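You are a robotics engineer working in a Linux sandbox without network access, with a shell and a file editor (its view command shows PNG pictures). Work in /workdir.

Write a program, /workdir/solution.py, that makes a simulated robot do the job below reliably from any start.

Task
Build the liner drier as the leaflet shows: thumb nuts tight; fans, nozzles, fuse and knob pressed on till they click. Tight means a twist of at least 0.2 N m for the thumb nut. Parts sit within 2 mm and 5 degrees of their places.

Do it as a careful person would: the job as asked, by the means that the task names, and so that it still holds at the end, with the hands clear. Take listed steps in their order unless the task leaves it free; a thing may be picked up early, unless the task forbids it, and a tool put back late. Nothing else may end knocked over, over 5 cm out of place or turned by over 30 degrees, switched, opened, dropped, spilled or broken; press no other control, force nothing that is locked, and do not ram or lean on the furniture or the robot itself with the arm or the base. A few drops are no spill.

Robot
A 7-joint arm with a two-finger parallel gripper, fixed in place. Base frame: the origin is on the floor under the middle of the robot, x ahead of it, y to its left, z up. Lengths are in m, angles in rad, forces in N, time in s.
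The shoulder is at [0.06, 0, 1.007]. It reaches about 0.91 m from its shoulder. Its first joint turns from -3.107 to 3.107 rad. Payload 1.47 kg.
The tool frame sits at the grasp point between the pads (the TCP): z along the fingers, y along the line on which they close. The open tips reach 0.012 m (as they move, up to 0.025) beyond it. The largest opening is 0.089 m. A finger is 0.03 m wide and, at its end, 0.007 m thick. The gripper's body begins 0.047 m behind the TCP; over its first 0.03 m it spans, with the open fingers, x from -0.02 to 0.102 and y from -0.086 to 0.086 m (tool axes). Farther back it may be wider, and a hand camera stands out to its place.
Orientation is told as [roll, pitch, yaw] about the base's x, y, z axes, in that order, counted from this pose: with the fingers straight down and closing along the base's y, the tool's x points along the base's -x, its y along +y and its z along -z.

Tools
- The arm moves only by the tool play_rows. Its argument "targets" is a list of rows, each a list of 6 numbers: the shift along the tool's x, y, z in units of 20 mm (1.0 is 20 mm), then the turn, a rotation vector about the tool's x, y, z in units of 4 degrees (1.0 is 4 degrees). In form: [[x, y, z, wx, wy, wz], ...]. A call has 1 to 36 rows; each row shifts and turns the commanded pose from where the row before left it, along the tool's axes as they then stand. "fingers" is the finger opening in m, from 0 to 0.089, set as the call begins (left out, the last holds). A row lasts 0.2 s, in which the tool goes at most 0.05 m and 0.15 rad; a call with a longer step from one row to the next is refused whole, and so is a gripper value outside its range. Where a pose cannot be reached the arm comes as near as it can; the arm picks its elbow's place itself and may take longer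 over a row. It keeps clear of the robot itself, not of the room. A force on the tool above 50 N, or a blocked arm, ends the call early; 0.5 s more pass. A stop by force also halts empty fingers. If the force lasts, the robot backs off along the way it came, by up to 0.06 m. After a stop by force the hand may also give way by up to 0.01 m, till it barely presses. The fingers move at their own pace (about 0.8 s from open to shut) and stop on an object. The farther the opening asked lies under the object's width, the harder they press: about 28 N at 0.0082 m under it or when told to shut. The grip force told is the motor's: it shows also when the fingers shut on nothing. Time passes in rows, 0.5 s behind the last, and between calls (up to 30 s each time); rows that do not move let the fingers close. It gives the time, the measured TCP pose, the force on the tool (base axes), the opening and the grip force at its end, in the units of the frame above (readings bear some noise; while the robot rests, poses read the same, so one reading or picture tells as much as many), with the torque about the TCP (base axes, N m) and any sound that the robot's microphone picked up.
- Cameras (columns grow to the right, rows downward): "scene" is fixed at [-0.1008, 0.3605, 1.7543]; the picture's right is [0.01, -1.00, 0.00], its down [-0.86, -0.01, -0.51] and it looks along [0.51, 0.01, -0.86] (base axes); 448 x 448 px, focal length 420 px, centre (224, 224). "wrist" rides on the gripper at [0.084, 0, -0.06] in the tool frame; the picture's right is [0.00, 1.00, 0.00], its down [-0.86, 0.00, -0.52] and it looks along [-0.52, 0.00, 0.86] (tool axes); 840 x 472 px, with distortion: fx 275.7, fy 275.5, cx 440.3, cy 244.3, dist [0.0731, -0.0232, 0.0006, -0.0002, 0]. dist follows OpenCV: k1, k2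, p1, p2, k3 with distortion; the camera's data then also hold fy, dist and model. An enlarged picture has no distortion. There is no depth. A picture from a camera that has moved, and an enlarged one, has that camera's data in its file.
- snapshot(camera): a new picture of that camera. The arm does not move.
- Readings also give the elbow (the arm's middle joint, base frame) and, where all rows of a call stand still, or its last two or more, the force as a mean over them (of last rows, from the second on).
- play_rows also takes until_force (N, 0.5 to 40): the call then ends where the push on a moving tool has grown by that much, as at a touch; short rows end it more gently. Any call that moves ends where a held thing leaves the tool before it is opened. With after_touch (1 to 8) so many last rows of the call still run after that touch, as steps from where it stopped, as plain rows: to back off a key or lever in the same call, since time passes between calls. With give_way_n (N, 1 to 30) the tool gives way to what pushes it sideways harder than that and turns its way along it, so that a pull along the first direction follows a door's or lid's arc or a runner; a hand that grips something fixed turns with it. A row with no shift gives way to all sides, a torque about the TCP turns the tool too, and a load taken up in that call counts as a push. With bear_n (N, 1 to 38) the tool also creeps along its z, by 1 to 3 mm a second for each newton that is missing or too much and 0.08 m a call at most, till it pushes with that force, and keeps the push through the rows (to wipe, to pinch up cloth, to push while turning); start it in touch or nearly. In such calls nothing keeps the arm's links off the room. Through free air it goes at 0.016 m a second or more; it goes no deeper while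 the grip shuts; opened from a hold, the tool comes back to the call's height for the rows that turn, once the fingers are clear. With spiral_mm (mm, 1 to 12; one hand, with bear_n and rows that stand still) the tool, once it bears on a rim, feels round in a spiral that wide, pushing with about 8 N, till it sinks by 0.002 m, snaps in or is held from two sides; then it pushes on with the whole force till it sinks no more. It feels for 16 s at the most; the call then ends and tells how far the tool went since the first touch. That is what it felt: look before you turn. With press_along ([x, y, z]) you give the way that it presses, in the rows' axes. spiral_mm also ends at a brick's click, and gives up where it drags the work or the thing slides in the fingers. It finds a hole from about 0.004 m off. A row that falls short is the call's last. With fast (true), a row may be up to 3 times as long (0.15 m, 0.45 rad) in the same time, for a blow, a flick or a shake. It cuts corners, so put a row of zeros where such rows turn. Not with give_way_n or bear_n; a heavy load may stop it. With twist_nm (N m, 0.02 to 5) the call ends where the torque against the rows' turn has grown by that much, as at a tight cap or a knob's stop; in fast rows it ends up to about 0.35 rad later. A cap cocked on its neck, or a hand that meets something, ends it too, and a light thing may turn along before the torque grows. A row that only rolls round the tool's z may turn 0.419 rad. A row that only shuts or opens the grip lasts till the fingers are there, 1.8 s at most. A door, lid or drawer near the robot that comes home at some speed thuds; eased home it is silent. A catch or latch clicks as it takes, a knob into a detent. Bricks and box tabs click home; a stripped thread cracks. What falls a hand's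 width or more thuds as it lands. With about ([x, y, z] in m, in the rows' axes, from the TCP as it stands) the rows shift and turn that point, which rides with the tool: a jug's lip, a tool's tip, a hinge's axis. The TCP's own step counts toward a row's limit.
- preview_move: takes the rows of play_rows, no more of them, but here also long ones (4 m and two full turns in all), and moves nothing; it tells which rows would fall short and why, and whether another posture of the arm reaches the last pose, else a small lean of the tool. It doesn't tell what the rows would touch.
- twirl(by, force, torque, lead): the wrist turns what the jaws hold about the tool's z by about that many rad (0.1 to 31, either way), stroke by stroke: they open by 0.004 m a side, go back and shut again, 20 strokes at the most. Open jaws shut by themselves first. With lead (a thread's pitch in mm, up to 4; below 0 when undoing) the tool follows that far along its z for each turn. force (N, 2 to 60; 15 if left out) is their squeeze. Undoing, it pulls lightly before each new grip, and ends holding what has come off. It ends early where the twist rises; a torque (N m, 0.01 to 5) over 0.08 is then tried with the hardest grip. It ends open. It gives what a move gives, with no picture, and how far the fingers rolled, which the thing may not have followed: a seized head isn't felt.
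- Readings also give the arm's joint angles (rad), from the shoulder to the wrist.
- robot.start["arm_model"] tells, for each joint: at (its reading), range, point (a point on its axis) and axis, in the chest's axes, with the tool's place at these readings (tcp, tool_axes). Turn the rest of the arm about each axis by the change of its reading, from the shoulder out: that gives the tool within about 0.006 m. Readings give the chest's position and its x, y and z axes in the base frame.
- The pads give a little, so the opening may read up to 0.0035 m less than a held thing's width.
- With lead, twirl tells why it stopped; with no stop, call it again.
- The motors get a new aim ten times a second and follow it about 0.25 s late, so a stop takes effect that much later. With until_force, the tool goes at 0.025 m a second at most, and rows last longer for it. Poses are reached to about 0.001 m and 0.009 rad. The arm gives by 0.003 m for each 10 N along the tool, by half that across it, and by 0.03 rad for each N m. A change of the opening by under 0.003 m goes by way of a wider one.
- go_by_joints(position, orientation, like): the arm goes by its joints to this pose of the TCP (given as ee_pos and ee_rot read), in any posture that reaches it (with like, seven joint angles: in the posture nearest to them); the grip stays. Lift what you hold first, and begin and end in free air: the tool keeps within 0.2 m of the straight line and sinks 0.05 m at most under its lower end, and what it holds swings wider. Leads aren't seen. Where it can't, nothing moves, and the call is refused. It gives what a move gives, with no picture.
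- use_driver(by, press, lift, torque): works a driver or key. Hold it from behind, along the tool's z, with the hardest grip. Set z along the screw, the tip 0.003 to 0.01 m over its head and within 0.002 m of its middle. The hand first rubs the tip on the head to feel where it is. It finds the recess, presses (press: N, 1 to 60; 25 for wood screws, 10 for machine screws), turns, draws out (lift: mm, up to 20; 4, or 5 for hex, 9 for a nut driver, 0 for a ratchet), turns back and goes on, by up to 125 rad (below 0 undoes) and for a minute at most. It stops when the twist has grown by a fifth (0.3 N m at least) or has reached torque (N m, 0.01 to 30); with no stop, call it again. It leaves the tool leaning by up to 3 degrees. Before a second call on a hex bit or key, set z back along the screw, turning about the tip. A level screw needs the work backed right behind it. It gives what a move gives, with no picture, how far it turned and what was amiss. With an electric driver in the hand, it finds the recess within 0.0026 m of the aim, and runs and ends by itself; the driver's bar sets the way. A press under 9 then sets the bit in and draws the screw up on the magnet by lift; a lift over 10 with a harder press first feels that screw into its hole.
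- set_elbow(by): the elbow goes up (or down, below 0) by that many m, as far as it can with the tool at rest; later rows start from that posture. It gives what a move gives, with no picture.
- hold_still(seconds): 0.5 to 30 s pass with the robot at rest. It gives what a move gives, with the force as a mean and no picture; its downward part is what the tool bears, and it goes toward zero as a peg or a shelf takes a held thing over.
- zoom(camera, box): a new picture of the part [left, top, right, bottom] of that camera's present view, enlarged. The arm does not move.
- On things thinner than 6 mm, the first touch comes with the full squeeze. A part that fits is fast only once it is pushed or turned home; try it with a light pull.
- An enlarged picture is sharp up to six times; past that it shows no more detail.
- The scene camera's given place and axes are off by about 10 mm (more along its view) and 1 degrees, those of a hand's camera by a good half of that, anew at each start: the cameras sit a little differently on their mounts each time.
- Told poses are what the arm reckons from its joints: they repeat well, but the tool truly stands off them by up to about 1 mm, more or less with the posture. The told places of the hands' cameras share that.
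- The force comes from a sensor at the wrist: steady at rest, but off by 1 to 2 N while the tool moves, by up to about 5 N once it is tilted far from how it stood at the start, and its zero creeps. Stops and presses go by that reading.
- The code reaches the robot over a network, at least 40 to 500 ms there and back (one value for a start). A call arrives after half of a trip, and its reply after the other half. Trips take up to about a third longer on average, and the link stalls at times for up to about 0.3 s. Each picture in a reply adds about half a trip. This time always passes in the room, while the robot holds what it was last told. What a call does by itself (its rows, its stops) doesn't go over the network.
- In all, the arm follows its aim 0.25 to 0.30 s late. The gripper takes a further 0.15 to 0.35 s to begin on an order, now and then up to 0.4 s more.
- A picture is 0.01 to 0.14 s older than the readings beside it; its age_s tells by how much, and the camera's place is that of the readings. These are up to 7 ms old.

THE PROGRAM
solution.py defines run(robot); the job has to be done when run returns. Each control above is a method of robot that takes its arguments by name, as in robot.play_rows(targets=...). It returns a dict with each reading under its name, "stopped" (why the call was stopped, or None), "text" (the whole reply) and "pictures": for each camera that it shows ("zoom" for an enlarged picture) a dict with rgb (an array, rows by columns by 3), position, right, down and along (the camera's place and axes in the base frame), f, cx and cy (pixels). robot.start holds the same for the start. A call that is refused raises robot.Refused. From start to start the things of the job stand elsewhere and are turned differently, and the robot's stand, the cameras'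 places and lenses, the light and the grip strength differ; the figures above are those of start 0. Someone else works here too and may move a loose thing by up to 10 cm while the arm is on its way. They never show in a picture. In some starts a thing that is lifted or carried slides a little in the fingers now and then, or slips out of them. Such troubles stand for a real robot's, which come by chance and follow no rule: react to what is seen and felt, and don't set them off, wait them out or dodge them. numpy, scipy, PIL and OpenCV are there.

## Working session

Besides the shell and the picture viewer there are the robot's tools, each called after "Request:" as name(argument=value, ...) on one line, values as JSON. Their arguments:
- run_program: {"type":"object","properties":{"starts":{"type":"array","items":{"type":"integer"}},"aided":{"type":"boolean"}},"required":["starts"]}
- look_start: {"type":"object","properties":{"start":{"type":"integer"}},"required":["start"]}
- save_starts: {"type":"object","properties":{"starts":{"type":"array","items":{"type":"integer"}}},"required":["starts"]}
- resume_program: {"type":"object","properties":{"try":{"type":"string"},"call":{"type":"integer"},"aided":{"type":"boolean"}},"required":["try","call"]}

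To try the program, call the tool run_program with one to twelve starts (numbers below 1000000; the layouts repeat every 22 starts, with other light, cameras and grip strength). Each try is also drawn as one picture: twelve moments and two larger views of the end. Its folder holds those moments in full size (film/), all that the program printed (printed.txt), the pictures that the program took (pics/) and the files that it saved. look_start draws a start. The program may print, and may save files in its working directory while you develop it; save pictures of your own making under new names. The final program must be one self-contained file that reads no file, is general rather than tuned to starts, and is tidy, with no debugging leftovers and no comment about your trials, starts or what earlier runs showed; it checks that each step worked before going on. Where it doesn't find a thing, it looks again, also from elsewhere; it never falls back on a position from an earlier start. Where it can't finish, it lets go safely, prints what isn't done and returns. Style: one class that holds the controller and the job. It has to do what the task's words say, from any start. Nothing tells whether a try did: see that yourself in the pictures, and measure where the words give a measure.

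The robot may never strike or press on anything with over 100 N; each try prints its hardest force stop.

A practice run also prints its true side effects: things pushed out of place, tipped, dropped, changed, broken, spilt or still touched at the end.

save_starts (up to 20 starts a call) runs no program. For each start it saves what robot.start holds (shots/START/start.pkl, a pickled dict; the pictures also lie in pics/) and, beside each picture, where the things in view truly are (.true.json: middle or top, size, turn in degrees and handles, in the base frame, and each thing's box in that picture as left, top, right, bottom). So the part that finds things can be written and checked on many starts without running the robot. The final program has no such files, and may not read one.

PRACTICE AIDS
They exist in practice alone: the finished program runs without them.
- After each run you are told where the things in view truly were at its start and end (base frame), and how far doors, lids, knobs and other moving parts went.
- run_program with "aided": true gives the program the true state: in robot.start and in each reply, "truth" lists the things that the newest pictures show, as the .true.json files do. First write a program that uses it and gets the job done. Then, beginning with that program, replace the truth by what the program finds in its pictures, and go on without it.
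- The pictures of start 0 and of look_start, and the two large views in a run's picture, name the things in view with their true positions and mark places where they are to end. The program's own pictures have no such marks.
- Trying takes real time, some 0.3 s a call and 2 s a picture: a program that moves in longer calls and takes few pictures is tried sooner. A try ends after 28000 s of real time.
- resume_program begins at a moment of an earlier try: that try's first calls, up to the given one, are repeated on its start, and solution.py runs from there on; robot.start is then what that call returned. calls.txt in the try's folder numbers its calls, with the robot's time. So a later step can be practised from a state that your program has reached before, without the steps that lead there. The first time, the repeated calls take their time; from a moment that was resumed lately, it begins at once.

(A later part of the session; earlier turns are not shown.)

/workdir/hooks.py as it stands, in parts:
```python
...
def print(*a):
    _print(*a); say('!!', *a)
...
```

View /workdir/runs/018_start30/film.png

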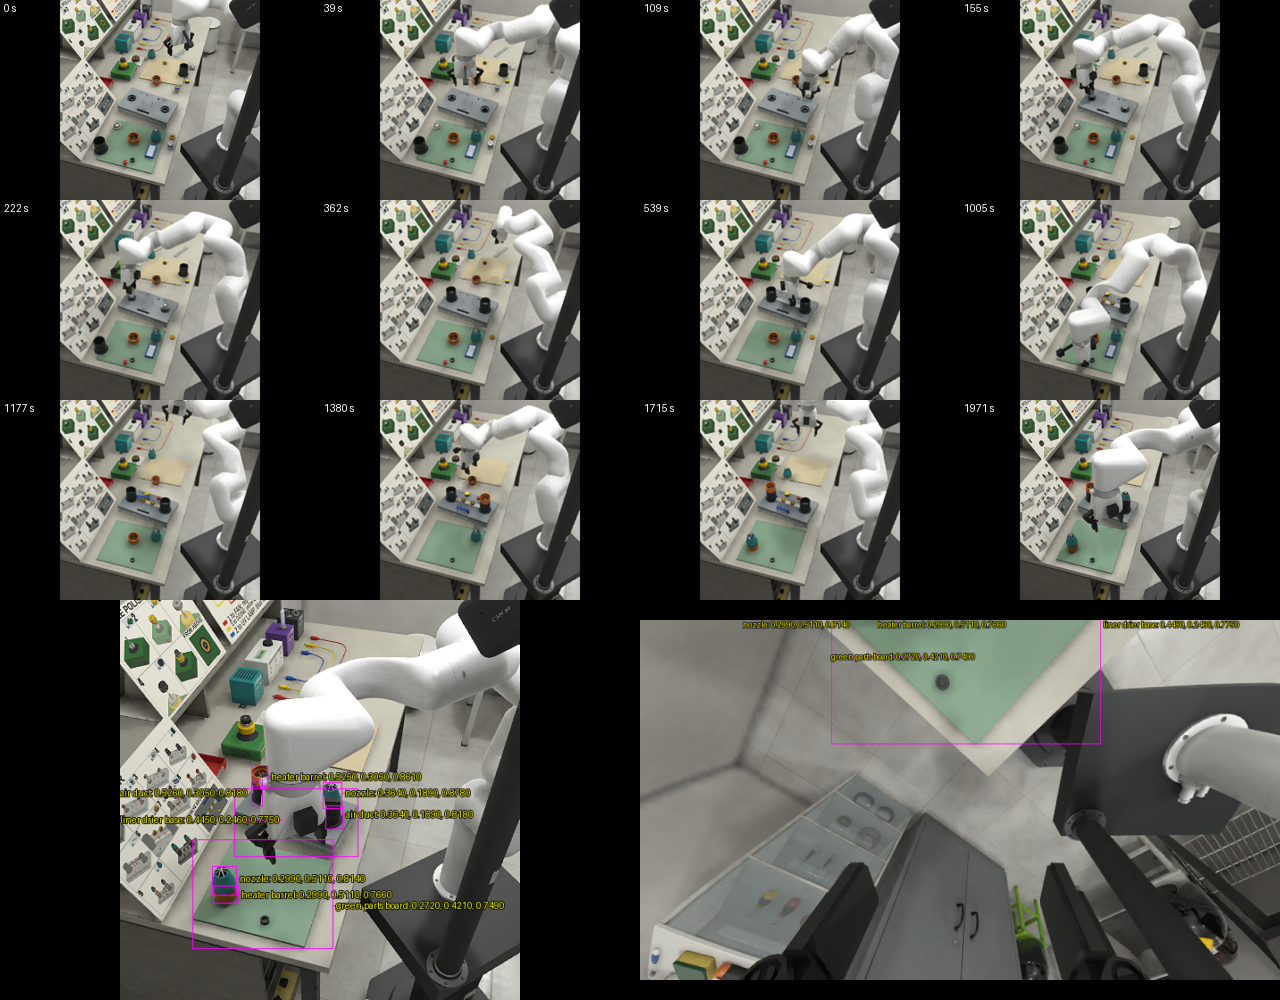

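```bash
cd /workdir && grep -nE '^#(59[6-9]|60[0-2]) ' runs/018_start30/full.txt | cut -c1-230; echo; sed -n '/^#771 /,/^#786 /p' runs/018_start30/full.txt | sed 's/ T\[.*//' | cut -c1-170; echo; sed -n '/^#66[2-3] /,/^#669 /p' runs/018_start30/full.txt | sed 's/ T\[.*//' | cut -c1-170; sed -n '/^#84[1-2] /,/^#848 /p' runs/018_start30/full.txt | sed 's/ T\[.*//' | cut -c1-170
```

```text
625:#596 play_ n33 p[401.6 283.1 861.6] F[-2.1 1.2 7.2] w12.3 t1260.5 T[-0.1  -0.01  0.  ] q[ 0.48  0.04  0.26  2.33 -0.2   0.73 -2.5 ]
630:#599 play_ n32 p[422. 310.6 861.6] F[7.2 2.5 16.4] w12.3 t1268.4 T[-0.28 -0.02  0.03] q[ 0.45  0.1   0.28  2.29 -0.15  0.63  0.43]
631:#600 play_ until_force=20 n16 p[417.7 307. 1007.2] F[0.4 1.1 0.4] w12.3 t1275.5 T[-0.16  0.07 -0.02] q[ 0.44 -0.1   0.28  2.06 -0.03  1.07  0.32]
632:#601 go_by n0 p[379.2 274.1 1080.4] F[0.4 0.8 0.7] w12.3 t1276.7 T[-0.1   0.07 -0.01] q[ 0.67 -0.2   0.03  1.93  0.01  1.41  0.3 ]
634:#602 play_ n11 p[416.7 308.2 857.8] F[0.5 0.8 10.5] w12.3 t1279.6 T[-0.33  0.31  0.  ] q[ 0.66  0.1   0.07  2.3  -0.1   0.65  0.39]


#662 play_ until_force=5 n10 p[613.3 107.3 779.9] F[0.1 0.8 0.4] w62.8 t1363.7
#663 play_ until_force=5 n4 p[614.4 107.3 775.9] F[-0.1 0.7 0.7] w62.8 t1365.3
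#664 play_ fingers=0 n1 p[614.5 108.1 776.1] F[0.3 0.9 0.5] w54.0 t1367.3
#665 play_ n4 p[614.6 107.8 826.3] F[0.2 1. 0.2] w43.6 t1368.8
   SLID share 0.08 [-2.8 0.7 -6.3] [0.5 -13. 0.1]
#667 play_ n11 p[615.4 107.9 828. ] F[0.5 0.6 1.9] w0.0 mF |row 1: the held thing left the tool t1370.3
   !! heater barrel: the part has slipped out of the fingers
#668 play_ fingers=0.089 n11 p[529.8 85.5 988.7] F[0.3 0.7 0.4] w88.8 t1373.3
#670 play_ fingers=0.089 n8 p[644.5 105.2 985.8] F[0.1 1. 0.4] w88.8 t1375.9
   review 671 gone [] new [('heater barrel', 0.63, [628.0, 121.0, 744.0], 11)] missing []
   plan 0.18 final grip [0. 0. 32.] [0. 0. 0.] r0.58 lean 10
#672 play_ fingers=0.063 n9 p[609. 140.3 884.3] F[0. 0.9 0.7] w62.8 t1379.8
   locate share 0.70 [0.47 -0.18 -0.81] [-0.7 -0.8 0. ] tilt 11.6
#675 play_ n3 p[618. 132. 825.3] F[0.5 1.1 0.7] w62.8 t1381.9
   locate share 0.76 [-0.04 0.03 0.02] [-0.1 -0.1 -0. ] tilt 11.6
#677 play_ until_force=5 n10 p[623.4 126.4 777.6] F[0. 0.9 0.5] w62.8 t1385.0
#678 play_ until_force=5 n3 p[624. 125.3 775.6] F[0. 1. 0.4] w62.8 t1386.3
#679 play_ fingers=0 n1 p[624.1 125.4 775.8] F[0.1 1.1 0.8] w54.0 t1388.1
#680 play_ n4 p[623.6 125.9 825.5] F[0.1 1.1 0.1] w54.0 t1389.6
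   grip share 0.48 [0.4 0.3 0.1] [-0.2 -0.1 -0. ]
#682 play_ n12 p[526.3 304.5 903.3] F[0.5 1.2 0. ] w54.0 t1393.4
   grip share 0.47 [-0.3 -0.5 -1.1] [-0.2 0.1 -0. ]
   base [-0.07 -0.4 0.05] [-0. -0.2 0.3]
   seat [-0.26 0.29 0.41] [0. -0.2 0.3] tool at seat [526.27 304.78 874.68]
#685 play_ n1 p[526.1 304.4 903.5] F[0.3 1.4 0. ] w54.0 t1395.2
#686 play_ until_force=4 n5 p[526.1 304.8 885.1] F[0.2 1.1 -0.1] w54.0 t1396.9
#687 play_ until_force=4 n14 p[526.5 305.2 875.2] F[0.3 1.2 0.4] w54.0 mF |row 14: touch t1400.3
#688 play_ fingers=0.063 n1 p[526.5 305.2 875.1] F[0.1 1.4 0.5] w63.2 t1401.6
#689 play_ n4 p[526.5 305.1 925.4] F[0.2 1.2 0.2] w63.2 t1403.1
   base [-0.3 -0.2 0.5] [0.1 0.1 0.3]
   inspect HOME heat share 0.63 [0.1 0.5 -0. ] tilt 0.2
   === step 14 nozzle call 691 cpu 134
   plan 0.27 final grip [0. 0. 32.] [0. 0. 0.] r0.36 lean 0
#692 play_ fingers=0.063 n14 p[245.2 307.5 891.2] F[0.3 1.1 0.5] w63.2 t1407.8
   locate share 0.65 [0.06 -0.34 -0.73] [-0.2 0.2 0. ] tilt 0.2
#695 play_ n3 p[245.8 307.7 829.7] F[0.2 1.1 0.8] w63.2 t1409.9
   locate share 0.68 [0.26 0.55 0.66] [0.2 -0.2 0. ] tilt 0.0
#697 play_ until_force=5 n10 p[245. 307.7 784.8] F[0.1 1.1 0.5] w63.2 t1413.0
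#698 play_ until_force=5 n5 p[246.6 308.4 780.1] F[0.4 1. 0.6] w63.2 t1414.7
#699 play_ fingers=0 n1 p[246.5 308.2 780.1] F[0.3 1.2 0.9] w54.0 t1416.5
#700 play_ n4 p[246.2 308.3 830. ] F[0.2 1.1 0. ] w54.0 t1418.1
   grip share 0.50 [-0.5 -0.2 0.3] [0.1 -0.1 0. ]
#702 play_ n11 p[365.2 189.8 931.8] F[0. 1.1 0.1] w54.0 t1421.5
   grip share 0.57 [-0.1 -0.5 0.4] [0. -0. 0.]
   base [-0.37 -0.34 -0.28] [0.1 0. 0.2]
   seat [0.26 -0.44 -0.25] [0.1 0. 0.2] tool at seat [365.32 189.13 903.46]
#705 play_ n1 p[365.1 189.9 931.6] F[0.3 1. 0.1] w54.0 t1423.3
#706 play_ until_force=4 n5 p[365.3 188.7 914.5] F[0.1 1.2 0.6] w54.0 t1425.0
#707 play_ n1 p[365.1 188.9 914.6] F[0.2 1.1 0.2] w54.0 t1425.8
#708 play_ n1 p[365.4 188.6 913.1] F[0.5 1.2 -0.1] w54.0 t1426.7
#709 play_ n1 p[365.5 189.8 914.1] F[0.2 1.2 0.4] w54.0 t1427.6
#710 play_ until_force=4 n14 p[365.4 189.7 908.8] F[0.3 1.1 0.3] w54.0 mF |row 9: touch t1430.0
   FAKE no press
   grip share 0.61 [0.2 0.1 -0.1] [-0.1 0.2 -0. ]
   FAKE no press
   FAKE no press
   FAKE no press
#712 play_ n2 p[365.3 189.8 916.9] F[0.1 1.1 -0.4] w54.0 t1431.6
   INSERT FAILED at call 712
#713 play_ n6 p[364.8 189.4 932.4] F[0. 1.3 -0.5] w54.0 t1433.5
   grip share 0.61 [-0. 0. -0.] [0. -0. -0.]
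   base [-0.24 -0.33 -0.02] [0.1 0.1 0.2]
   seat [0.56 -0.11 0.09] [0.1 0.1 0.2] tool at seat [365.26 189.59 903.65]
#716 play_ n1 p[365.6 189. 932.1] F[0. 0.8 -0.4] w54.0 t1435.4
#717 play_ until_force=4 n5 p[365. 189.7 914.2] F[0.3 1.3 -0.2] w54.0 t1437.1
#718 play_ until_force=4 n14 p[365.4 189.8 909. ] F[0.2 1. 0.8] w54.0 mF |row 9: touch t1439.5
   FAKE no press
   grip share 0.61 [-0.3 0.1 0.4] [-0. 0. -0.]
   FAKE no press
   FAKE no press
   FAKE no press
#720 play_ n2 p[364.4 190.1 917.5] F[0.2 1.2 -0.2] w54.0 t1441.2
   INSERT FAILED at call 720
#721 play_ n6 p[365.6 189.6 932.1] F[0.2 1. -0.2] w54.0 t1443.1
   grip share 0.59 [-0. -0.1 -0.1] [0. 0.1 -0. ]
   base [-0.63 -0.41 -0.24] [0.1 0. 0.2]
   seat [-1.61 -0.21 -0.23] [0.1 0. 0.2] tool at seat [363.8 188.47 903.62]
#724 play_ n1 p[363.7 188.4 931.9] F[0.1 1. -0.2] w54.0 t1444.8
#725 play_ until_force=4 n5 p[363.8 188.8 915.8] F[0.7 2.4 1.7] w54.0 t1446.5
#726 play_ n1 p[364.6 188.4 914.6] F[1.1 3.7 4.5] w54.0 t1447.4
#727 play_ n1 p[362.8 187.8 912. ] F[1.5 1.2 0.7] w54.0 t1448.2
#728 play_ n1 p[363.3 188.4 913.9] F[-0.3 1. 0.3] w54.0 t1449.1
#729 play_ until_force=4 n14 p[364.4 189. 909.4] F[0.7 2. 1. ] w54.0 mF |row 9: touch t1451.6
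   FAKE no press
   grip share 0.60 [0.2 0.2 -0.2] [-0.1 -0. -0. ]
#731 play_ n2 p[364. 188.7 917.3] F[0.5 1.1 0.3] w54.0 t1453.3
   INSERT FAILED at call 731
#732 play_ n18 p[301.4 513.3 810. ] F[0.4 1. 0.4] w54.0 t1457.8
   grip share 0.54 [-0.3 -0.2 -0.1] [-0. -0.1 -0. ]
#734 play_ until_force=4 n7 p[301.4 513.1 785. ] F[0.1 1.2 0.4] w54.0 t1460.4
#735 play_ until_force=3 n6 p[300.6 513.5 780.1] F[-0.3 1.2 2. ] w54.0 t1462.3
#736 play_ fingers=0.063 n1 p[300.5 513.7 779.5] F[-0.1 1.3 0.5] w62.8 t1464.1
#737 play_ n4 p[300.2 513. 828.5] F[0.2 0.8 0.5] w62.8 t1465.6
   put down 737
   plan 0.23 final grip [0. 0. 32.] [0. 0. 0.] r0.57 lean 0
#738 play_ fingers=0.063 n7 p[299.8 512.4 891.5] F[0.3 1.1 0.8] w62.8 t1468.2
   locate share 0.66 [0.95 -0.41 -0.06] [0. 0. -0.] tilt 0.0
#741 play_ n3 p[301. 514.2 830.2] F[0.1 1.1 0.4] w62.8 t1470.3
   locate share 0.75 [-0.03 0.08 0.02] [-0. -0. 0.] tilt 0.0
#743 play_ until_force=5 n10 p[300.3 513.2 783.3] F[0.3 1.2 0.5] w62.8 t1473.4
#744 play_ until_force=5 n3 p[300. 513.3 781.6] F[0.1 1.1 0.4] w62.8 t1474.7
#745 play_ fingers=0 n1 p[300.2 512.7 781.4] F[0.1 1.3 0.5] w53.6 t1476.7
#746 play_ n4 p[300.1 512.7 831.2] F[0.2 1. -0.2] w53.6 t1478.2
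   grip share 0.55 [-0.8 -0.1 0.7] [0.3 0. -0. ]
#748 play_ n16 p[363.6 189.5 933.1] F[0.2 1.4 0. ] w53.6 t1482.8
   grip share 0.58 [-0.2 -0.4 -0.2] [0.1 0.1 0. ]
   base [-0.41 -0.55 0.01] [0.1 -0. 0.2]
   seat [-0.21 -0.35 -0. ] [0.1 -0. 0.2] tool at seat [364.37 188.88 904.8 ]
#751 play_ n1 p[364.9 188.5 933.2] F[0.1 0.8 -0.1] w53.6 t1484.5
#752 play_ until_force=4 n5 p[363.5 189.4 915.3] F[0.1 1.2 0.4] w53.6 t1486.1
#753 play_ n1 p[364.7 188.4 915.2] F[0.2 1.2 0.1] w53.6 t1487.0
#754 play_ n1 p[364.2 189.6 915.4] F[0.1 1.1 0.2] w53.6 t1487.9
#755 play_ n1 p[364.5 187.9 915.1] F[0.1 1.1 0.6] w53.6 t1488.8
#756 play_ until_force=4 n14 p[364.1 189.6 910.3] F[0.3 1.1 1. ] w53.6 mF |row 9: touch t1491.3
   FAKE no press
   grip share 0.62 [-0. 0.3 0.2] [-0. 0. -0.]
   FAKE no press
   FAKE no press
   FAKE no press
#758 play_ n2 p[363.9 189.2 917.9] F[0.3 1.5 -0.6] w53.6 t1493.0
   INSERT FAILED at call 758
#759 play_ n6 p[363.7 189.4 933.8] F[0.2 0.9 -0.5] w53.6 t1494.9
   grip share 0.58 [0.1 0. 0. ] [0.1 -0.1 -0. ]
   base [-0.55 -0.28 -0.27] [0.1 -0. 0.2]
   seat [-0.02 0.06 -0.33] [0.1 -0. 0.2] tool at seat [363.96 189.5 904.67]
#762 play_ n1 p[363.7 189.5 933.5] F[0.2 1.1 -0.4] w53.6 t1496.7
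#763 play_ until_force=4 n5 p[364.3 189.7 914.8] F[0.2 1.1 -0.7] w53.6 t1498.4
#764 play_ n1 p[364.5 190. 915.8] F[0.2 1.2 0. ] w53.6 t1499.3
#765 play_ n1 p[364. 188.9 914.4] F[0.1 1.1 0.2] w53.6 t1500.1
#766 play_ n1 p[363.8 188.8 915.6] F[0.3 1.1 0.4] w53.6 t1501.0
#767 play_ until_force=4 n14 p[364.4 189.3 910.2] F[-0.1 1.1 1.3] w53.6 mF |row 9: touch t1503.4
   FAKE no press
   grip share 0.61 [-0.3 -0.3 -0.2] [-0.1 0.1 -0. ]
#769 play_ n2 p[364.2 189.2 918.5] F[0.1 0.9 -0.4] w53.6 t1505.2
   INSERT FAILED at call 769
#770 play_ n6 p[364.3 189.3 933.3] F[0.2 1.3 -0.4] w53.6 t1507.1
   grip share 0.61 [0.2 0. 0.6] [0. -0.1 -0. ]
   base [-0.48 -0.57 -0.37] [0.1 -0. 0.2]
   seat [-0.06 -0.28 -0.39] [0.1 -0. 0.2] tool at seat [364.41 189.05 904.99]
#773 play_ n1 p[364.4 189.2 933.1] F[0.4 1.3 -0.2] w53.6 t1509.2
#774 play_ until_force=4 n5 p[364.3 189.8 916. ] F[0.1 1.2 -0.2] w53.6 t1510.9
#775 play_ n1 p[364.7 188.3 915.6] F[0.3 1.1 -0.3] w53.6 t1511.8
#776 play_ n1 p[364.2 190.1 915.7] F[0. 1. 0.1] w53.6 t1512.6
#777 play_ n1 p[365. 188.1 915.2] F[0.4 1.4 0.3] w53.6 t1513.5
#778 play_ until_force=4 n14 p[364.2 188.9 909.8] F[0.6 1.1 0.2] w53.6 mF |row 9: touch t1516.0
   FAKE no press
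   grip share 0.64 [0.4 0.2 -0.5] [-0. 0.1 -0. ]
   FAKE no press
   FAKE no press
   FAKE no press
#780 play_ n2 p[363.9 188.8 917.8] F[0.3 1.4 0. ] w53.6 t1517.7
   INSERT FAILED at call 780
#781 play_ n18 p[300. 512.1 813.5] F[0.2 1.1 3.3] w53.6 t1522.1
   grip share 0.58 [-0.1 -0.1 0.3] [-0.1 -0.1 -0. ]
#783 play_ until_force=4 n7 p[299.8 512.2 813.4] F[0. 1.1 1.3] w53.6 mF |row 2: touch t1523.8
#784 play_ fingers=0.063 n1 p[299.2 511.4 813.2] F[0.3 1.1 0.7] w62.8 t1525.1
#785 play_ n4 p[298.3 512. 863. ] F[0.2 0.8 0.6] w62.8 t1526.6
   put down 785
   plan 0.23 final grip [0. 0. 32.] [0. 0. 0.] r0.57 lean 0
#786 play_ fingers=0.063 n6 p[300.1 512. 890. ] F[0.2 1.3 0.3] w62.8 t1528.9
   review 787 gone ['nozzle'] new [] missing ['nozzle']
#788 play_ fingers=0.089 n9 p[261.2 433.2 990.1] F[0.5 0.7 0.4] w88.8 t1533.2
#790 play_ fingers=0.089 n8 p[311.2 536.5 986.6] F[0.5 1.3 0.4] w88.8 t1535.7
   review 791 gone [] new [] missing ['nozzle']
#792 play_ fingers=0.089 n11 p[363.3 457.5 973.3] F[0.6 1.3 0.4] w88.8 t1541.3
   review 793 gone [] new [] missing ['nozzle']
#794 play_ fingers=0.089 n20 p[211.9 472.3 1073.3] F[0.4 1.2 0.6] w88.8 t1549.8
#796 play_ fingers=0.089 n9 p[305. 383.9 1074.5] F[0.3 1.3 0.6] w88.8 t1552.6
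#798 play_ fingers=0.089 n9 p[397.2 292.8 1073.6] F[0.6 1.1 0.6] w88.8 t1555.4
#800 play_ fingers=0.089 n9 p[489.7 203.2 1074.6] F[0.2 1.3 0.7] w88.8 t1558.2
#802 play_ fingers=0.089 n9 p[581.2 113.6 1074.6] F[0.8 1.4 0.2] w88.8 t1561.0
#804 play_ fingers=0.089 n9 p[675.9 25.9 1073.4] F[0.5 1.3 0.7] w88.8 t1563.7
#806 play_ fingers=0.089 n8 p[694.7 -66.5 1074.7] F[0.6 1.2 0.5] w88.8 t1566.3
#808 play_ fingers=0.089 n32 p[723.6 -85.2 1060.5] F[0.1 0.8 0.8] w88.8 t1573.8
#810 play_ fingers=0.089 n9 p[790. -188.3 1042.1] F[0.2 0.5 0.5] w88.8 t1576.5
   scan 811
   review 811 gone [] new [] missing ['nozzle']
#812 play_ fingers=0.089 n8 p[819.3 -225.3 944.8] F[0.1 -0.2 0.3] w88.8 t1584.3
#814 play_ fingers=0.089 n8 p[786.1 -172. 972.6] F[0.2 0.5 0.6] w88.8 t1586.9
#816 play_ fingers=0.089 n9 p[760.2 -108.9 991.4] F[0.3 0.9 0.5] w88.8 t1589.7
#818 play_ fingers=0.089 n8 p[706.1 -20.7 1004.8] F[0.7 1.5 0.8] w88.8 t1592.3
#820 play_ fingers=0.089 n8 p[639.2 60.2 1004.7] F[0.5 1.4 0.6] w88.8 t1594.9
#822 play_ fingers=0.089 n8 p[559.7 130.3 1004.2] F[0.6 1.4 0.9] w88.8 t1597.4
#824 play_ fingers=0.089 n8 p[490.7 207.7 1004.5] F[0.7 1.3 0.8] w88.8 t1600.0
#826 play_ fingers=0.089 n8 p[421.2 284.8 1005. ] F[0.4 1.4 0.7] w88.8 t1602.6
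#828 play_ fingers=0.089 n8 p[337.8 351.3 1004.3] F[0.8 1.3 0.6] w88.8 t1605.2
#830 play_ fingers=0.089 n8 p[266.3 428.1 1004. ] F[0.6 1.3 1. ] w88.8 t1607.8
#832 play_ fingers=0.089 n8 p[196.3 504.9 1004.7] F[0.7 1.1 1. ] w88.8 t1610.3
#834 play_ fingers=0.089 n8 p[116.2 572.4 1004.5] F[0.8 1.3 0.7] w88.8 t1612.9
   scan 835
   review 835 gone [] new [] missing ['nozzle']
   plan 2.63 final grip [-14. 0. 34.] [0. -20. 0.] r0.79 lean 20
#836 play_ fingers=0.063 n36 p[813.3 1.7 884.8] F[0.2 0.7 0.8] w62.8 t1628.8
   review 837 gone [] new [] missing ['nozzle']
   locate share 0.78 [-1.67 -3.34 -0.01] [-0. 0. 0.] tilt 0.0
#839 play_ n3 p[829.7 -1.2 828.7] F[0.4 0.9 0.3] w62.8 t1631.5
   locate share 0.75 [0.11 0.08 -0.02] [0. -0. 0.] tilt 0.0
#841 play_ until_force=5 n10 p[845.3 -0.1 786.2] F[0.4 0.5 1. ] w62.8 t1634.7
#842 play_ until_force=5 n5 p[846.4 -0.2 781.8] F[0.4 1. 0.6] w62.8 t1636.3
#843 play_ fingers=0 n1 p[846.3 -0.2 781.8] F[0.4 0.7 0.8] w54.0 t1638.1
#844 play_ n4 p[846.5 -0.1 832.1] F[0.3 1. 0.4] w54.0 t1639.8
   grip share 0.66 [-0.2 -0.3 0.6] [0.1 -0.2 0.1]
#846 play_ n21 p[562.8 165.8 891.9] F[1.3 3. 1.3] w0.0 mF |row 14: the held thing left the tool t1643.9
   !! nozzle: the part has slipped out of the fingers
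#847 play_ fingers=0.089 n11 p[558.4 112.8 979.1] F[0.7 1.6 0.8] w88.8 t1647.8
#849 play_ fingers=0.089 n11 p[573.5 202.2 985.4] F[0.6 1.6 0.7] w88.8 t1651.0
   review 850 gone [] new [('nozzle', 0.62, [696.0, 121.0, 748.0], 0)] missing ['nozzle']
#851 play_ fingers=0.089 n11 p[484.2 107.1 980.2] F[0.7 0.7 0.5] w88.8 t1656.6
   review 852 gone [] new [] missing ['nozzle']
#853 play_ fingers=0.089 n26 p[789.4 -189.1 1041.3] F[0.4 0.7 0.8] w88.8 t1667.2
#855 play_ fingers=0.089 n9 p[724.1 -84.6 1058.9] F[0.7 1.1 0.9] w88.8 t1670.0
#857 play_ fingers=0.089 n7 p[666.3 -34.1 1060.6] F[0.8 1.2 0.8] w88.8 t1672.4
#859 play_ fingers=0.089 n9 p[607.4 87.4 1073.8] F[0.8 1.5 0.9] w88.8 t1675.2
#861 play_ fingers=0.089 n9 p[520.1 181.2 1074.6] F[0.8 1.7 1. ] w88.8 t1677.9
#863 play_ fingers=0.089 n9 p[430.8 274.4 1073.8] F[0.8 1.5 0.7] w88.8 t1680.7
#865 play_ fingers=0.089 n9 p[341.2 365.5 1074.2] F[1. 1.8 0.8] w88.8 t1683.5
#867 play_ fingers=0.089 n9 p[240.5 449. 1074. ] F[0.7 1.7 0.9] w88.8 t1686.3
#869 play_ fingers=0.089 n9 p[151. 541.6 1074. ] F[0.9 1.7 0.9] w88.8 t1689.0
   scan 870
   review 870 gone [] new [] missing ['nozzle']
#871 play_ fingers=0.089 n8 p[115.9 573.4 1004.2] F[0.9 1.5 1. ] w88.8 t1694.9
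#873 play_ fingers=0.089 n8 p[196.4 504. 1004.6] F[0.9 1.8 0.8] w88.8 t1697.5
#875 play_ fingers=0.089 n8 p[266.2 427.3 1003.5] F[0.6 1.6 0.8] w88.8 t1700.1
#877 play_ fingers=0.089 n8 p[338. 351.5 1005.2] F[0.7 2. 0.6] w88.8 t1702.6
#879 play_ fingers=0.089 n8 p[409. 274.4 1004.4] F[0.6 2. 0.6] w88.8 t1705.2
#881 play_ fingers=0.089 n8 p[491.4 208.7 1004.6] F[0.5 1.7 0.8] w88.8 t1707.8
#883 play_ fingers=0.089 n8 p[559.7 128.1 1003.9] F[1. 1.6 0.8] w88.8 t1710.3
#885 play_ fingers=0.089 n8 p[639. 61.6 1004.7] F[0.7 1.8 1. ] w88.8 t1712.9
#887 play_ fingers=0.089 n8 p[705.2 -20. 1004.6] F[0.7 1.8 1.1] w88.8 t1715.5
#889 play_ fingers=0.089 n8 p[760.5 -110.4 989.8] F[0.8 1.5 0.8] w88.8 t1718.0
< truncated lines 238-275 >
...ers=0.089 n8 p[291.5 145.1 1041. ] F[0.9 1.6 0.8] w88.8 t1768.7
#928 play_ fingers=0.089 n8 p[363.9 189.7 1040.5] F[0.6 1.9 0.6] w88.8 t1771.5
   base [-0.48 -0.57 -0.3 ] [0.2 0.2 0.2]
   LOW base share 0.43
   inspect NOT nozz share 0.24 [-1.19 -0.37 -21.51] [0.3 5.8 0.2] tilt 5.9
#931 play_ fingers=0.089 n7 p[332.1 169.5 1002.7] F[0.6 2. 1. ] w88.8 t1775.6
#933 play_ fingers=0.089 n25 p[319.2 198. 1000.8] F[0.6 1.5 1.1] w88.8 t1781.6
#934 set_e by=0.15 n0 p[319. 198.2 1001.1] F[0.5 1.3 0.7] w88.8 t1783.1
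   review 935 gone [] new [] missing ['nozzle']
#936 play_ fingers=0.089 n36 p[337.4 200.8 988.3] F[0.9 2. 0.8] w88.8 t1792.4
#937 play_ fingers=0.089 n6 p[340.1 201.4 986.6] F[0.7 2. 0.8] w88.8 t1794.3
#938 set_e by=0.15 n0 p[339.9 201.5 986.2] F[0.4 1.9 0.8] w88.8 t1795.7
   review 939 gone [] new [] missing ['nozzle']
#940 play_ fingers=0.089 n15 p[221.8 482.6 1075. ] F[0.7 2.1 0.8] w88.8 t1801.0
#942 play_ fingers=0.089 n9 p[305. 383.4 1074.1] F[0.6 1.9 0.7] w88.8 t1803.8
#944 play_ fingers=0.089 n9 p[397.7 293.8 1074.8] F[0.6 1.8 0.6] w88.8 t1806.5
#946 play_ fingers=0.089 n9 p[488.7 202.5 1074.4] F[0.5 1.6 1. ] w88.8 t1809.5
#948 play_ fingers=0.089 n9 p[581.5 113.7 1074.4] F[0.6 1.7 0.7] w88.8 t1812.2
#950 play_ fingers=0.089 n9 p[675.8 25.9 1073.7] F[0.3 2.1 0.7] w88.8 t1815.0
#952 play_ fingers=0.089 n8 p[694.8 -66.6 1075.1] F[0.6 1.7 0.8] w88.8 t1817.6
#954 play_ fingers=0.089 n32 p[723.4 -85.1 1060.8] F[0.6 1.6 0.7] w88.8 t1825.0
#955 set_e by=0.15 n0 p[723.4 -85.3 1061.1] F[0.3 1.5 0.5] w88.8 t1826.5
#957 play_ fingers=0.089 n9 p[790.4 -187.8 1041.9] F[0.3 1.3 0.4] w88.8 t1829.3
   scan 958
   review 958 gone [] new [] missing ['nozzle']
#959 play_ fingers=0.089 n8 p[819. -227. 944.6] F[0.3 0.6 0.5] w88.8 t1833.6
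#961 play_ fingers=0.089 n8 p[785.6 -171. 972.8] F[0.5 0.8 0.5] w88.8 t1836.2
#963 play_ fingers=0.089 n9 p[760.8 -109.5 990.5] F[0.7 1.4 0.5] w88.8 t1839.0
#965 play_ fingers=0.089 n8 p[705.3 -20.7 1004.8] F[0.8 2. 0.6] w88.8 t1841.6
#967 play_ fingers=0.089 n8 p[638.6 60.3 1004.8] F[0.6 1.9 0.5] w88.8 t1844.2
#969 play_ fingers=0.089 n8 p[560.2 130. 1004.8] F[0.7 1.8 0.5] w88.8 t1846.7
#971 play_ fingers=0.089 n8 p[490.2 207.4 1004. ] F[0.5 2.1 0.5] w88.8 t1849.3
#973 play_ fingers=0.089 n8 p[420.8 285.2 1004.7] F[0.6 1.7 0.6] w88.8 t1851.8
#975 play_ fingers=0.089 n8 p[337.4 350.2 1003.8] F[0.7 1.9 0.5] w88.8 t1854.4
#977 play_ fingers=0.089 n8 p[266.6 428.6 1004.8] F[0.6 1.8 0.5] w88.8 t1857.0
#979 play_ fingers=0.089 n8 p[196.2 504.7 1004. ] F[0.6 1.6 0.7] w88.8 t1859.6
#981 play_ fingers=0.089 n8 p[116.4 572.3 1004. ] F[0.6 1.8 0.6] w88.8 t1862.2
   scan 982
   review 982 gone [] new [] missing ['nozzle']
   plan 0.47 final grip [0. 0. 32.] [0. 0. 0.] r0.57 lean 17
#983 play_ fingers=0.063 n23 p[311.7 546.1 889. ] F[0.7 1.9 0.9] w62.8 t1877.0
   review 984 gone ['nozzle'] new [] missing ['nozzle']
#985 play_ fingers=0.089 n10 p[259.2 426.6 989.4] F[0.5 2. 0.5] w88.8 t1880.6
#987 play_ fingers=0.089 n8 p[308.7 530.9 985.5] F[0.7 1.8 0.5] w88.8 t1883.2
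   review 988 gone [] new [] missing ['nozzle']
#989 play_ fingers=0.089 n11 p[360.6 451. 974.2] F[1.1 2.3 0.5] w88.8 t1890.5
   review 990 gone [] new [] missing ['nozzle']
#991 play_ fingers=0.089 n20 p[211.4 473.6 1074. ] F[0.5 2.1 0.5] w88.8 t1901.2
#993 play_ fingers=0.089 n9 p[306.2 383.1 1073.6] F[0.4 1.9 1. ] w88.8 t1903.9
#995 play_ fingers=0.089 n9 p[397.3 293.9 1073.9] F[0.5 1.9 0.5] w88.8 t1906.8
#997 play_ fingers=0.089 n9 p[488.4 201.9 1074.2] F[0.4 2. 0.7] w88.8 t1909.5
#999 play_ fingers=0.089 n9 p[581.6 113.4 1074.2] F[0.7 2.1 0.7] w88.8 t1912.3
#1001 play_ fingers=0.089 n9 p[675.3 25.6 1074.4] F[0.4 1.8 0.8] w88.8 t1915.1
#1003 play_ fingers=0.089 n8 p[694.6 -66.1 1073.5] F[0.5 1.5 0.7] w88.8 t1917.7
#1005 play_ fingers=0.089 n32 p[722.9 -85.7 1059.7] F[0.4 1.6 0.8] w88.8 t1925.1
#1007 play_ fingers=0.089 n9 p[790.3 -188.1 1041.1] F[0.2 1.1 0.9] w88.8 t1927.9
   scan 1008
   review 1008 gone [] new [] missing ['nozzle']
#1009 play_ fingers=0.089 n8 p[819.9 -226.1 945.3] F[0. 1. 0.6] w88.8 t1934.2
#1011 play_ fingers=0.089 n8 p[785.8 -171.3 973. ] F[0.4 1.2 0.7] w88.8 t1936.9
#1013 play_ fingers=0.089 n9 p[760.3 -109.7 990. ] F[0. 1.6 0.7] w88.8 t1939.7
#1015 play_ fingers=0.089 n8 p[705.8 -20.7 1004.9] F[0.5 2.2 0.6] w88.8 t1942.3
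#1017 play_ fingers=0.089 n8 p[639. 60.9 1004.3] F[0.3 2. 0.9] w88.8 t1944.9
#1019 play_ fingers=0.089 n8 p[560.1 130. 1004. ] F[0.4 2.1 0.4] w88.8 t1947.5
#1021 play_ fingers=0.089 n8 p[490.2 207.8 1004.6] F[0.7 2.2 0.9] w88.8 t1950.1
#1023 play_ fingers=0.089 n8 p[420.2 284.8 1005. ] F[0.6 2. 0.4] w88.8 t1952.7
#1025 play_ fingers=0.089 n8 p[338.5 351.2 1004.4] F[0.4 2.2 0.7] w88.8 t1955.2
#1027 play_ fingers=0.089 n8 p[266.4 427.7 1004.1] F[0.2 2.2 0.3] w88.8 t1957.8
#1029 play_ fingers=0.089 n8 p[196.1 504.8 1004.7] F[0.4 2. 0.6] w88.8 t1960.4
#1031 play_ fingers=0.089 n8 p[116.5 573. 1004.5] F[0.3 2.2 0.3] w88.8 t1963.0
   scan 1032
   review 1032 gone [] new [] missing ['nozzle']
   !! Stopped: no nozzle is to be found.
#1033 go_by n0 p[101.1 417.5 1079.8] F[0.4 2.2 0.4] w88.8 t1971.3
   !! Not in place: nozzle, nozzle.
   end cpu 225
#841 play_ until_force=5 n10 p[845.3 -0.1 786.2] F[0.4 0.5 1. ] w62.8 t1634.7
#842 play_ until_force=5 n5 p[846.4 -0.2 781.8] F[0.4 1. 0.6] w62.8 t1636.3
#843 play_ fingers=0 n1 p[846.3 -0.2 781.8] F[0.4 0.7 0.8] w54.0 t1638.1
#844 play_ n4 p[846.5 -0.1 832.1] F[0.3 1. 0.4] w54.0 t1639.8
   grip share 0.66 [-0.2 -0.3 0.6] [0.1 -0.2 0.1]
#846 play_ n21 p[562.8 165.8 891.9] F[1.3 3. 1.3] w0.0 mF |row 14: the held thing left the tool t1643.9
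   !! nozzle: the part has slipped out of the fingers
#847 play_ fingers=0.089 n11 p[558.4 112.8 979.1] F[0.7 1.6 0.8] w88.8 t1647.8
#849 play_ fingers=0.089 n11 p[573.5 202.2 985.4] F[0.6 1.6 0.7] w88.8 t1651.0
   review 850 gone [] new [('nozzle', 0.62, [696.0, 121.0, 748.0], 0)] missing ['nozzle']
#851 play_ fingers=0.089 n11 p[484.2 107.1 980.2] F[0.7 0.7 0.5] w88.8 t1656.6
   review 852 gone [] new [] missing ['nozzle']
#853 play_ fingers=0.089 n26 p[789.4 -189.1 1041.3] F[0.4 0.7 0.8] w88.8 t1667.2
#855 play_ fingers=0.089 n9 p[724.1 -84.6 1058.9] F[0.7 1.1 0.9] w88.8 t1670.0
#857 play_ fingers=0.089 n7 p[666.3 -34.1 1060.6] F[0.8 1.2 0.8] w88.8 t1672.4
#859 play_ fingers=0.089 n9 p[607.4 87.4 1073.8] F[0.8 1.5 0.9] w88.8 t1675.2
#861 play_ fingers=0.089 n9 p[520.1 181.2 1074.6] F[0.8 1.7 1. ] w88.8 t1677.9
#863 play_ fingers=0.089 n9 p[430.8 274.4 1073.8] F[0.8 1.5 0.7] w88.8 t1680.7
#865 play_ fingers=0.089 n9 p[341.2 365.5 1074.2] F[1. 1.8 0.8] w88.8 t1683.5
#867 play_ fingers=0.089 n9 p[240.5 449. 1074. ] F[0.7 1.7 0.9] w88.8 t1686.3
#869 play_ fingers=0.089 n9 p[151. 541.6 1074. ] F[0.9 1.7 0.9] w88.8 t1689.0
   scan 870
   review 870 gone [] new [] missing ['nozzle']
#871 play_ fingers=0.089 n8 p[115.9 573.4 1004.2] F[0.9 1.5 1. ] w88.8 t1694.9
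#873 play_ fingers=0.089 n8 p[196.4 504. 1004.6] F[0.9 1.8 0.8] w88.8 t1697.5
#875 play_ fingers=0.089 n8 p[266.2 427.3 1003.5] F[0.6 1.6 0.8] w88.8 t1700.1
#877 play_ fingers=0.089 n8 p[338. 351.5 1005.2] F[0.7 2. 0.6] w88.8 t1702.6
#879 play_ fingers=0.089 n8 p[409. 274.4 1004.4] F[0.6 2. 0.6] w88.8 t1705.2
#881 play_ fingers=0.089 n8 p[491.4 208.7 1004.6] F[0.5 1.7 0.8] w88.8 t1707.8
#883 play_ fingers=0.089 n8 p[559.7 128.1 1003.9] F[1. 1.6 0.8] w88.8 t1710.3
#885 play_ fingers=0.089 n8 p[639. 61.6 1004.7] F[0.7 1.8 1. ] w88.8 t1712.9
#887 play_ fingers=0.089 n8 p[705.2 -20. 1004.6] F[0.7 1.8 1.1] w88.8 t1715.5
#889 play_ fingers=0.089 n8 p[760.5 -110.4 989.8] F[0.8 1.5 0.8] w88.8 t1718.0
#891 play_ fingers=0.089 n9 p[786.7 -170.6 973.2] F[0.7 0.9 0.9] w88.8 t1720.7
#893 play_ fingers=0.089 n8 p[819.5 -226. 945.4] F[0.5 0.4 0.8] w88.8 t1723.3
   scan 894
   review 894 gone [] new [('nozzle', 0.35, [298.0, 506.0, 752.0], 17)] missing []
   plan 0.23 final grip [0. 0. 32.] [0. 0. 0.] r0.65 lean 0
#895 play_ fingers=0.063 n17 p[694.8 120.2 891. ] F[0.7 2. 0.9] w62.8 t1731.0
   locate share 0.67 [0.39 0.44 -0.04] [-0. 0. 0.] tilt 0.0
#898 play_ n3 p[696.4 120.9 829.9] F[0.9 1.6 1. ] w62.8 t1733.0
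   locate share 0.77 [-0.01 0.11 -0.01] [0. -0. 0.] tilt 0.0
#900 play_ until_force=5 n10 p[696.7 121.2 785.3] F[0.8 1.7 1. ] w62.8 t1736.1
#901 play_ until_force=5 n5 p[695.7 119.9 780.1] F[0.8 1.8 0.9] w62.8 t1737.8
#902 play_ fingers=0 n1 p[696. 120.1 780.3] F[0.8 1.7 0.8] w53.6 t1739.8
#903 play_ n4 p[695.8 119.8 829.4] F[0.8 1.7 -0.1] w53.6 t1741.2
   grip share 0.58 [0.6 -0.2 -0.7] [-0. 0.1 0. ]
#905 play_ n16 p[364.1 190.4 932.2] F[0.7 1.9 0.5] w53.6 t1745.7
   grip share 0.58 [-0.7 0.1 1.2] [0.1 -0. 0. ]
   base [-0.39 -0.7 0.08] [0.1 -0. 0.2]
   seat [-0.02 -0.41 0.02] [0.1 -0. 0.2] tool at seat [363.79 188.69 903.75]
#908 play_ n1 p[363.7 188.9 932.3] F[0.7 1.9 0.5] w53.6 t1747.4
#909 play_ until_force=4 n5 p[363.8 188.8 914.7] F[0.9 2. 0.7] w53.6 t1749.0
#910 play_ n1 p[363.8 188.6 914.5] F[0.8 1.8 0.7] w53.6 t1750.0
#911 play_ until_force=4 n14 p[364. 189. 900.1] F[0.8 2. 0.8] w53.6 t1753.4
   FAKE no press
   FAKE no press
   FAKE no press
#912 play_ fingers=0.063 n1 p[364. 189. 900.] F[0.9 1.7 1.1] w62.8 t1754.7
#913 play_ n4 p[363.7 188.4 949.8] F[0.7 1.6 0.9] w62.8 t1756.2
   base [-0.31 -0.45 0.04] [0.1 0. 0.2]
   inspect NOT nozz share 0.09 [0.34 -0.46 -6.96] [1.5 -0.6 0.2] tilt 1.5
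#916 play_ fingers=0.089 n9 p[292.1 145.8 1040.9] F[0.8 1.5 0.9] w88.8 t1759.8
#917 set_e by=0.15 n0 p[292.2 145.9 1040.7] F[0.7 1.4 0.8] w88.8 t1760.9
#920 play_ fingers=0.089 n8 p[363.6 188.6 1041.9] F[0.6 2.1 0.9] w88.8 t1763.7
   base [-0.35 -0.36 -0.45] [0.1 0.2 0.2]
   LOW base share 0.42
   inspect NOT nozz share 0.24 [-1.25 -0.1 -21.15] [0.7 6.1 0.2] tilt 6.3
   base [-0.32 -0.38 -0.13] [0.2 0.2 0.2]
   inspect NOT nozz share 0.10 [0.37 -0.77 0.35] [0.4 -0. 0.2] tilt 0.4
#925 play_ fingers=0.089 n8 p[291.5 145.1 1041. ] F[0.9 1.6 0.8] w88.8 t1768.7
#928 play_ fingers=0.089 n8 p[363.9 189.7 1040.5] F[0.6 1.9 0.6] w88.8 t1771.5
   base [-0.48 -0.57 -0.3 ] [0.2 0.2 0.2]
   LOW base share 0.43
   inspect NOT nozz share 0.24 [-1.19 -0.37 -21.51] [0.3 5.8 0.2] tilt 5.9
#931 play_ fingers=0.089 n7 p[332.1 169.5 1002.7] F[0.6 2. 1. ] w88.8 t1775.6
#933 play_ fingers=0.089 n25 p[319.2 198. 1000.8] F[0.6 1.5 1.1] w88.8 t1781.6
#934 set_e by=0.15 n0 p[319. 198.2 1001.1] F[0.5 1.3 0.7] w88.8 t1783.1
   review 935 gone [] new [] missing ['nozzle']
#936 play_ fingers=0.089 n36 p[337.4 200.8 988.3] F[0.9 2. 0.8] w88.8 t1792.4
#937 play_ fingers=0.089 n6 p[340.1 201.4 986.6] F[0.7 2. 0.8] w88.8 t1794.3
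#938 set_e by=0.15 n0 p[339.9 201.5 986.2] F[0.4 1.9 0.8] w88.8 t1795.7
   review 939 gone [] new [] missing ['nozzle']
#940 play_ fingers=0.089 n15 p[221.8 482.6 1075. ] F[0.7 2.1 0.8] w88.8 t1801.0
#942 play_ fingers=0.089 n9 p[305. 383.4 1074.1] F[0.6 1.9 0.7] w88.8 t1803.8
#944 play_ fingers=0.089 n9 p[397.7 293.8 1074.8] F[0.6 1.8 0.6] w88.8 t1806.5
#946 play_ fingers=0.089 n9 p[488.7 202.5 1074.4] F[0.5 1.6 1. ] w88.8 t1809.5
#948 play_ fingers=0.089 n9 p[581.5 113.7 1074.4] F[0.6 1.7 0.7] w88.8 t1812.2
#950 play_ fingers=0.089 n9 p[675.8 25.9 1073.7] F[0.3 2.1 0.7] w88.8 t1815.0
#952 play_ fingers=0.089 n8 p[694.8 -66.6 1075.1] F[0.6 1.7 0.8] w88.8 t1817.6
#954 play_ fingers=0.089 n32 p[723.4 -85.1 1060.8] F[0.6 1.6 0.7] w88.8 t1825.0
#955 set_e by=0.15 n0 p[723.4 -85.3 1061.1] F[0.3 1.5 0.5] w88.8 t1826.5
#957 play_ fingers=0.089 n9 p[790.4 -187.8 1041.9] F[0.3 1.3 0.4] w88.8 t1829.3
   scan 958
   review 958 gone [] new [] missing ['nozzle']
#959 play_ fingers=0.089 n8 p[819. -227. 944.6] F[0.3 0.6 0.5] w88.8 t1833.6
#961 play_ fingers=0.089 n8 p[785.6 -171. 972.8] F[0.5 0.8 0.5] w88.8 t1836.2
#963 play_ fingers=0.089 n9 p[760.8 -109.5 990.5] F[0.7 1.4 0.5] w88.8 t1839.0
#965 play_ fingers=0.089 n8 p[705.3 -20.7 1004.8] F[0.8 2. 0.6] w88.8 t1841.6
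#967 play_ fingers=0.089 n8 p[638.6 60.3 1004.8] F[0.6 1.9 0.5] w88.8 t1844.2
#969 play_ fingers=0.089 n8 p[560.2 130. 1004.8] F[0.7 1.8 0.5] w88.8 t1846.7
#971 play_ fingers=0.089 n8 p[490.2 207.4 1004. ] F[0.5 2.1 0.5] w88.8 t1849.3
#973 play_ fingers=0.089 n8 p[420.8 285.2 1004.7] F[0.6 1.7 0.6] w88.8 t1851.8
#975 play_ fingers=0.089 n8 p[337.4 350.2 1003.8] F[0.7 1.9 0.5] w88.8 t1854.4
#977 play_ fingers=0.089 n8 p[266.6 428.6 1004.8] F[0.6 1.8 0.5] w88.8 t1857.0
#979 play_ fingers=0.089 n8 p[196.2 504.7 1004. ] F[0.6 1.6 0.7] w88.8 t1859.6
#981 play_ fingers=0.089 n8 p[116.4 572.3 1004. ] F[0.6 1.8 0.6] w88.8 t1862.2
   scan 982
   review 982 gone [] new [] missing ['nozzle']
   plan 0.47 final grip [0. 0. 32.] [0. 0. 0.] r0.57 lean 17
#983 play_ fingers=0.063 n23 p[311.7 546.1 889. ] F[0.7 1.9 0.9] w62.8 t1877.0
   review 984 gone ['nozzle'] new [] missing ['nozzle']
#985 play_ fingers=0.089 n10 p[259.2 426.6 989.4] F[0.5 2. 0.5] w88.8 t1880.6
#987 play_ fingers=0.089 n8 p[308.7 530.9 985.5] F[0.7 1.8 0.5] w88.8 t1883.2
   review 988 gone [] new [] missing ['nozzle']
#989 play_ fingers=0.089 n11 p[360.6 451. 974.2] F[1.1 2.3 0.5] w88.8 t1890.5
   review 990 gone [] new [] missing ['nozzle']
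#991 play_ fingers=0.089 n20 p[211.4 473.6 1074. ] F[0.5 2.1 0.5] w88.8 t1901.2
#993 play_ fingers=0.089 n9 p[306.2 383.1 1073.6] F[0.4 1.9 1. ] w88.8 t1903.9
#995 play_ fingers=0.089 n9 p[397.3 293.9 1073.9] F[0.5 1.9 0.5] w88.8 t1906.8
#997 play_ fingers=0.089 n9 p[488.4 201.9 1074.2] F[0.4 2. 0.7] w88.8 t1909.5
#999 play_ fingers=0.089 n9 p[581.6 113.4 1074.2] F[0.7 2.1 0.7] w88.8 t1912.3
#1001 play_ fingers=0.089 n9 p[675.3 25.6 1074.4] F[0.4 1.8 0.8] w88.8 t1915.1
#1003 play_ fingers=0.089 n8 p[694.6 -66.1 1073.5] F[0.5 1.5 0.7] w88.8 t1917.7
#1005 play_ fingers=0.089 n32 p[722.9 -85.7 1059.7] F[0.4 1.6 0.8] w88.8 t1925.1
#1007 play_ fingers=0.089 n9 p[790.3 -188.1 1041.1] F[0.2 1.1 0.9] w88.8 t1927.9
   scan 1008
   review 1008 gone [] new [] missing ['nozzle']
#1009 play_ fingers=0.089 n8 p[819.9 -226.1 945.3] F[0. 1. 0.6] w88.8 t1934.2
#1011 play_ fingers=0.089 n8 p[785.8 -171.3 973. ] F[0.4 1.2 0.7] w88.8 t1936.9
#1013 play_ fingers=0.089 n9 p[760.3 -109.7 990. ] F[0. 1.6 0.7] w88.8 t1939.7
#1015 play_ fingers=0.089 n8 p[705.8 -20.7 1004.9] F[0.5 2.2 0.6] w88.8 t1942.3
#1017 play_ fingers=0.089 n8 p[639. 60.9 1004.3] F[0.3 2. 0.9] w88.8 t1944.9
#1019 play_ fingers=0.089 n8 p[560.1 130. 1004. ] F[0.4 2.1 0.4] w88.8 t1947.5
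#1021 play_ fingers=0.089 n8 p[490.2 207.8 1004.6] F[0.7 2.2 0.9] w88.8 t1950.1
#1023 play_ fingers=0.089 n8 p[420.2 284.8 1005. ] F[0.6 2. 0.4] w88.8 t1952.7
#1025 play_ fingers=0.089 n8 p[338.5 351.2 1004.4] F[0.4 2.2 0.7] w88.8 t1955.2
#1027 play_ fingers=0.089 n8 p[266.4 427.7 1004.1] F[0.2 2.2 0.3] w88.8 t1957.8
#1029 play_ fingers=0.089 n8 p[196.1 504.8 1004.7] F[0.4 2. 0.6] w88.8 t1960.4
#1031 play_ fingers=0.089 n8 p[116.5 573. 1004.5] F[0.3 2.2 0.3] w88.8 t1963.0
   scan 1032
   review 1032 gone [] new [] missing ['nozzle']
   !! Stopped: no nozzle is to be found.
#1033 go_by n0 p[101.1 417.5 1079.8] F[0.4 2.2 0.4] w88.8 t1971.3
   !! Not in place: nozzle, nozzle.
   end cpu 225
```

```bash
cd /workdir && cat > R <<'E'
#!/bin/bash
# R run from to : full log between two call numbers
awk -v a=$2 -v b=$3 '/^#/{n=substr($1,2)+0} n>=a&&n<=b' /workdir/runs/${1}*/full.txt | sed 's/ T\[.*//' | cut -c1-170 | head -${4:-60}
E
chmod +x R
python3 - <<'E'
import glob,re,collections,numpy as np
D=collections.defaultdict(list)
for f in glob.glob('/workdir/runs/01[678]*/log.txt'):
    for l in open(f):
        if l.startswith('=== step'): k=l.split()[3]
        m=re.match(r'(grip|SLID|locate|MOVED|inspect HOME \w+) share (\S+)',l)
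        if m: D[(m[1][:4].replace('SLID','grip').replace('MOVE','loca'),k)].append(float(m[2]))
for k in sorted(D): print(k,len(D[k]),np.sort(D[k])[:5],np.median(D[k]))
E
```

```text
('grip', 'clamp') 10 [0.66 0.66 0.66 0.68 0.71] 0.715
('grip', 'duct') 23 [0.52 0.53 0.53 0.53 0.54] 0.58
('grip', 'fan') 23 [0.42 0.45 0.46 0.47 0.47] 0.51
('grip', 'filter') 32 [0.22 0.34 0.47 0.49 0.5 ] 0.62
('grip', 'fuse') 22 [0.59 0.6  0.62 0.63 0.64] 0.68
('grip', 'heater') 21 [0.08 0.42 0.45 0.46 0.47] 0.52
('grip', 'knob') 20 [0.63 0.64 0.69 0.69 0.69] 0.7
('grip', 'motor') 29 [0.57 0.6  0.62 0.65 0.65] 0.69
('grip', 'nozzle') 47 [0.49 0.5  0.5  0.51 0.52] 0.6
('grip', 'thumb') 24 [0.49 0.5  0.5  0.51 0.52] 0.54
('insp', 'clamp') 5 [0.75 0.78 0.81 0.82 0.82] 0.81
('insp', 'duct') 10 [0.56 0.57 0.6  0.61 0.61] 0.61
('insp', 'fan') 13 [0.62 0.65 0.65 0.65 0.66] 0.67
('insp', 'filter') 5 [0.63 0.63 0.63 0.77 0.84] 0.63
('insp', 'fuse') 5 [0.66 0.72 0.73 0.78 0.79] 0.73
('insp', 'heater') 10 [0.59 0.62 0.63 0.63 0.63] 0.635
('insp', 'knob') 5 [0.64 0.66 0.67 0.71 0.74] 0.67
('insp', 'motor') 12 [0.66 0.69 0.72 0.72 0.73] 0.74
('insp', 'nozzle') 55 [0.49 0.51 0.51 0.52 0.52] 0.64
('insp', 'thumb') 10 [0.56 0.58 0.59 0.6  0.6 ] 0.605
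('loca', 'clamp') 28 [0.55 0.55 0.56 0.57 0.61] 0.645
('loca', 'duct') 24 [0.45 0.56 0.59 0.67 0.68] 0.765
('loca', 'fan') 26 [0.38 0.62 0.62 0.63 0.64] 0.67
('loca', 'filter') 34 [0.4  0.4  0.54 0.55 0.56] 0.76
('loca', 'fuse') 13 [0.73 0.76 0.76 0.8  0.83] 0.83
('loca', 'heater') 22 [0.66 0.68 0.68 0.7  0.72] 0.75
('loca', 'knob') 12 [0.75 0.75 0.75 0.76 0.77] 0.795
('loca', 'motor') 39 [0.39 0.44 0.49 0.57 0.58] 0.73
('loca', 'nozzle') 56 [0.49 0.54 0.54 0.54 0.54] 0.655
('loca', 'thumb') 28 [0.48 0.54 0.55 0.55 0.57] 0.62
```

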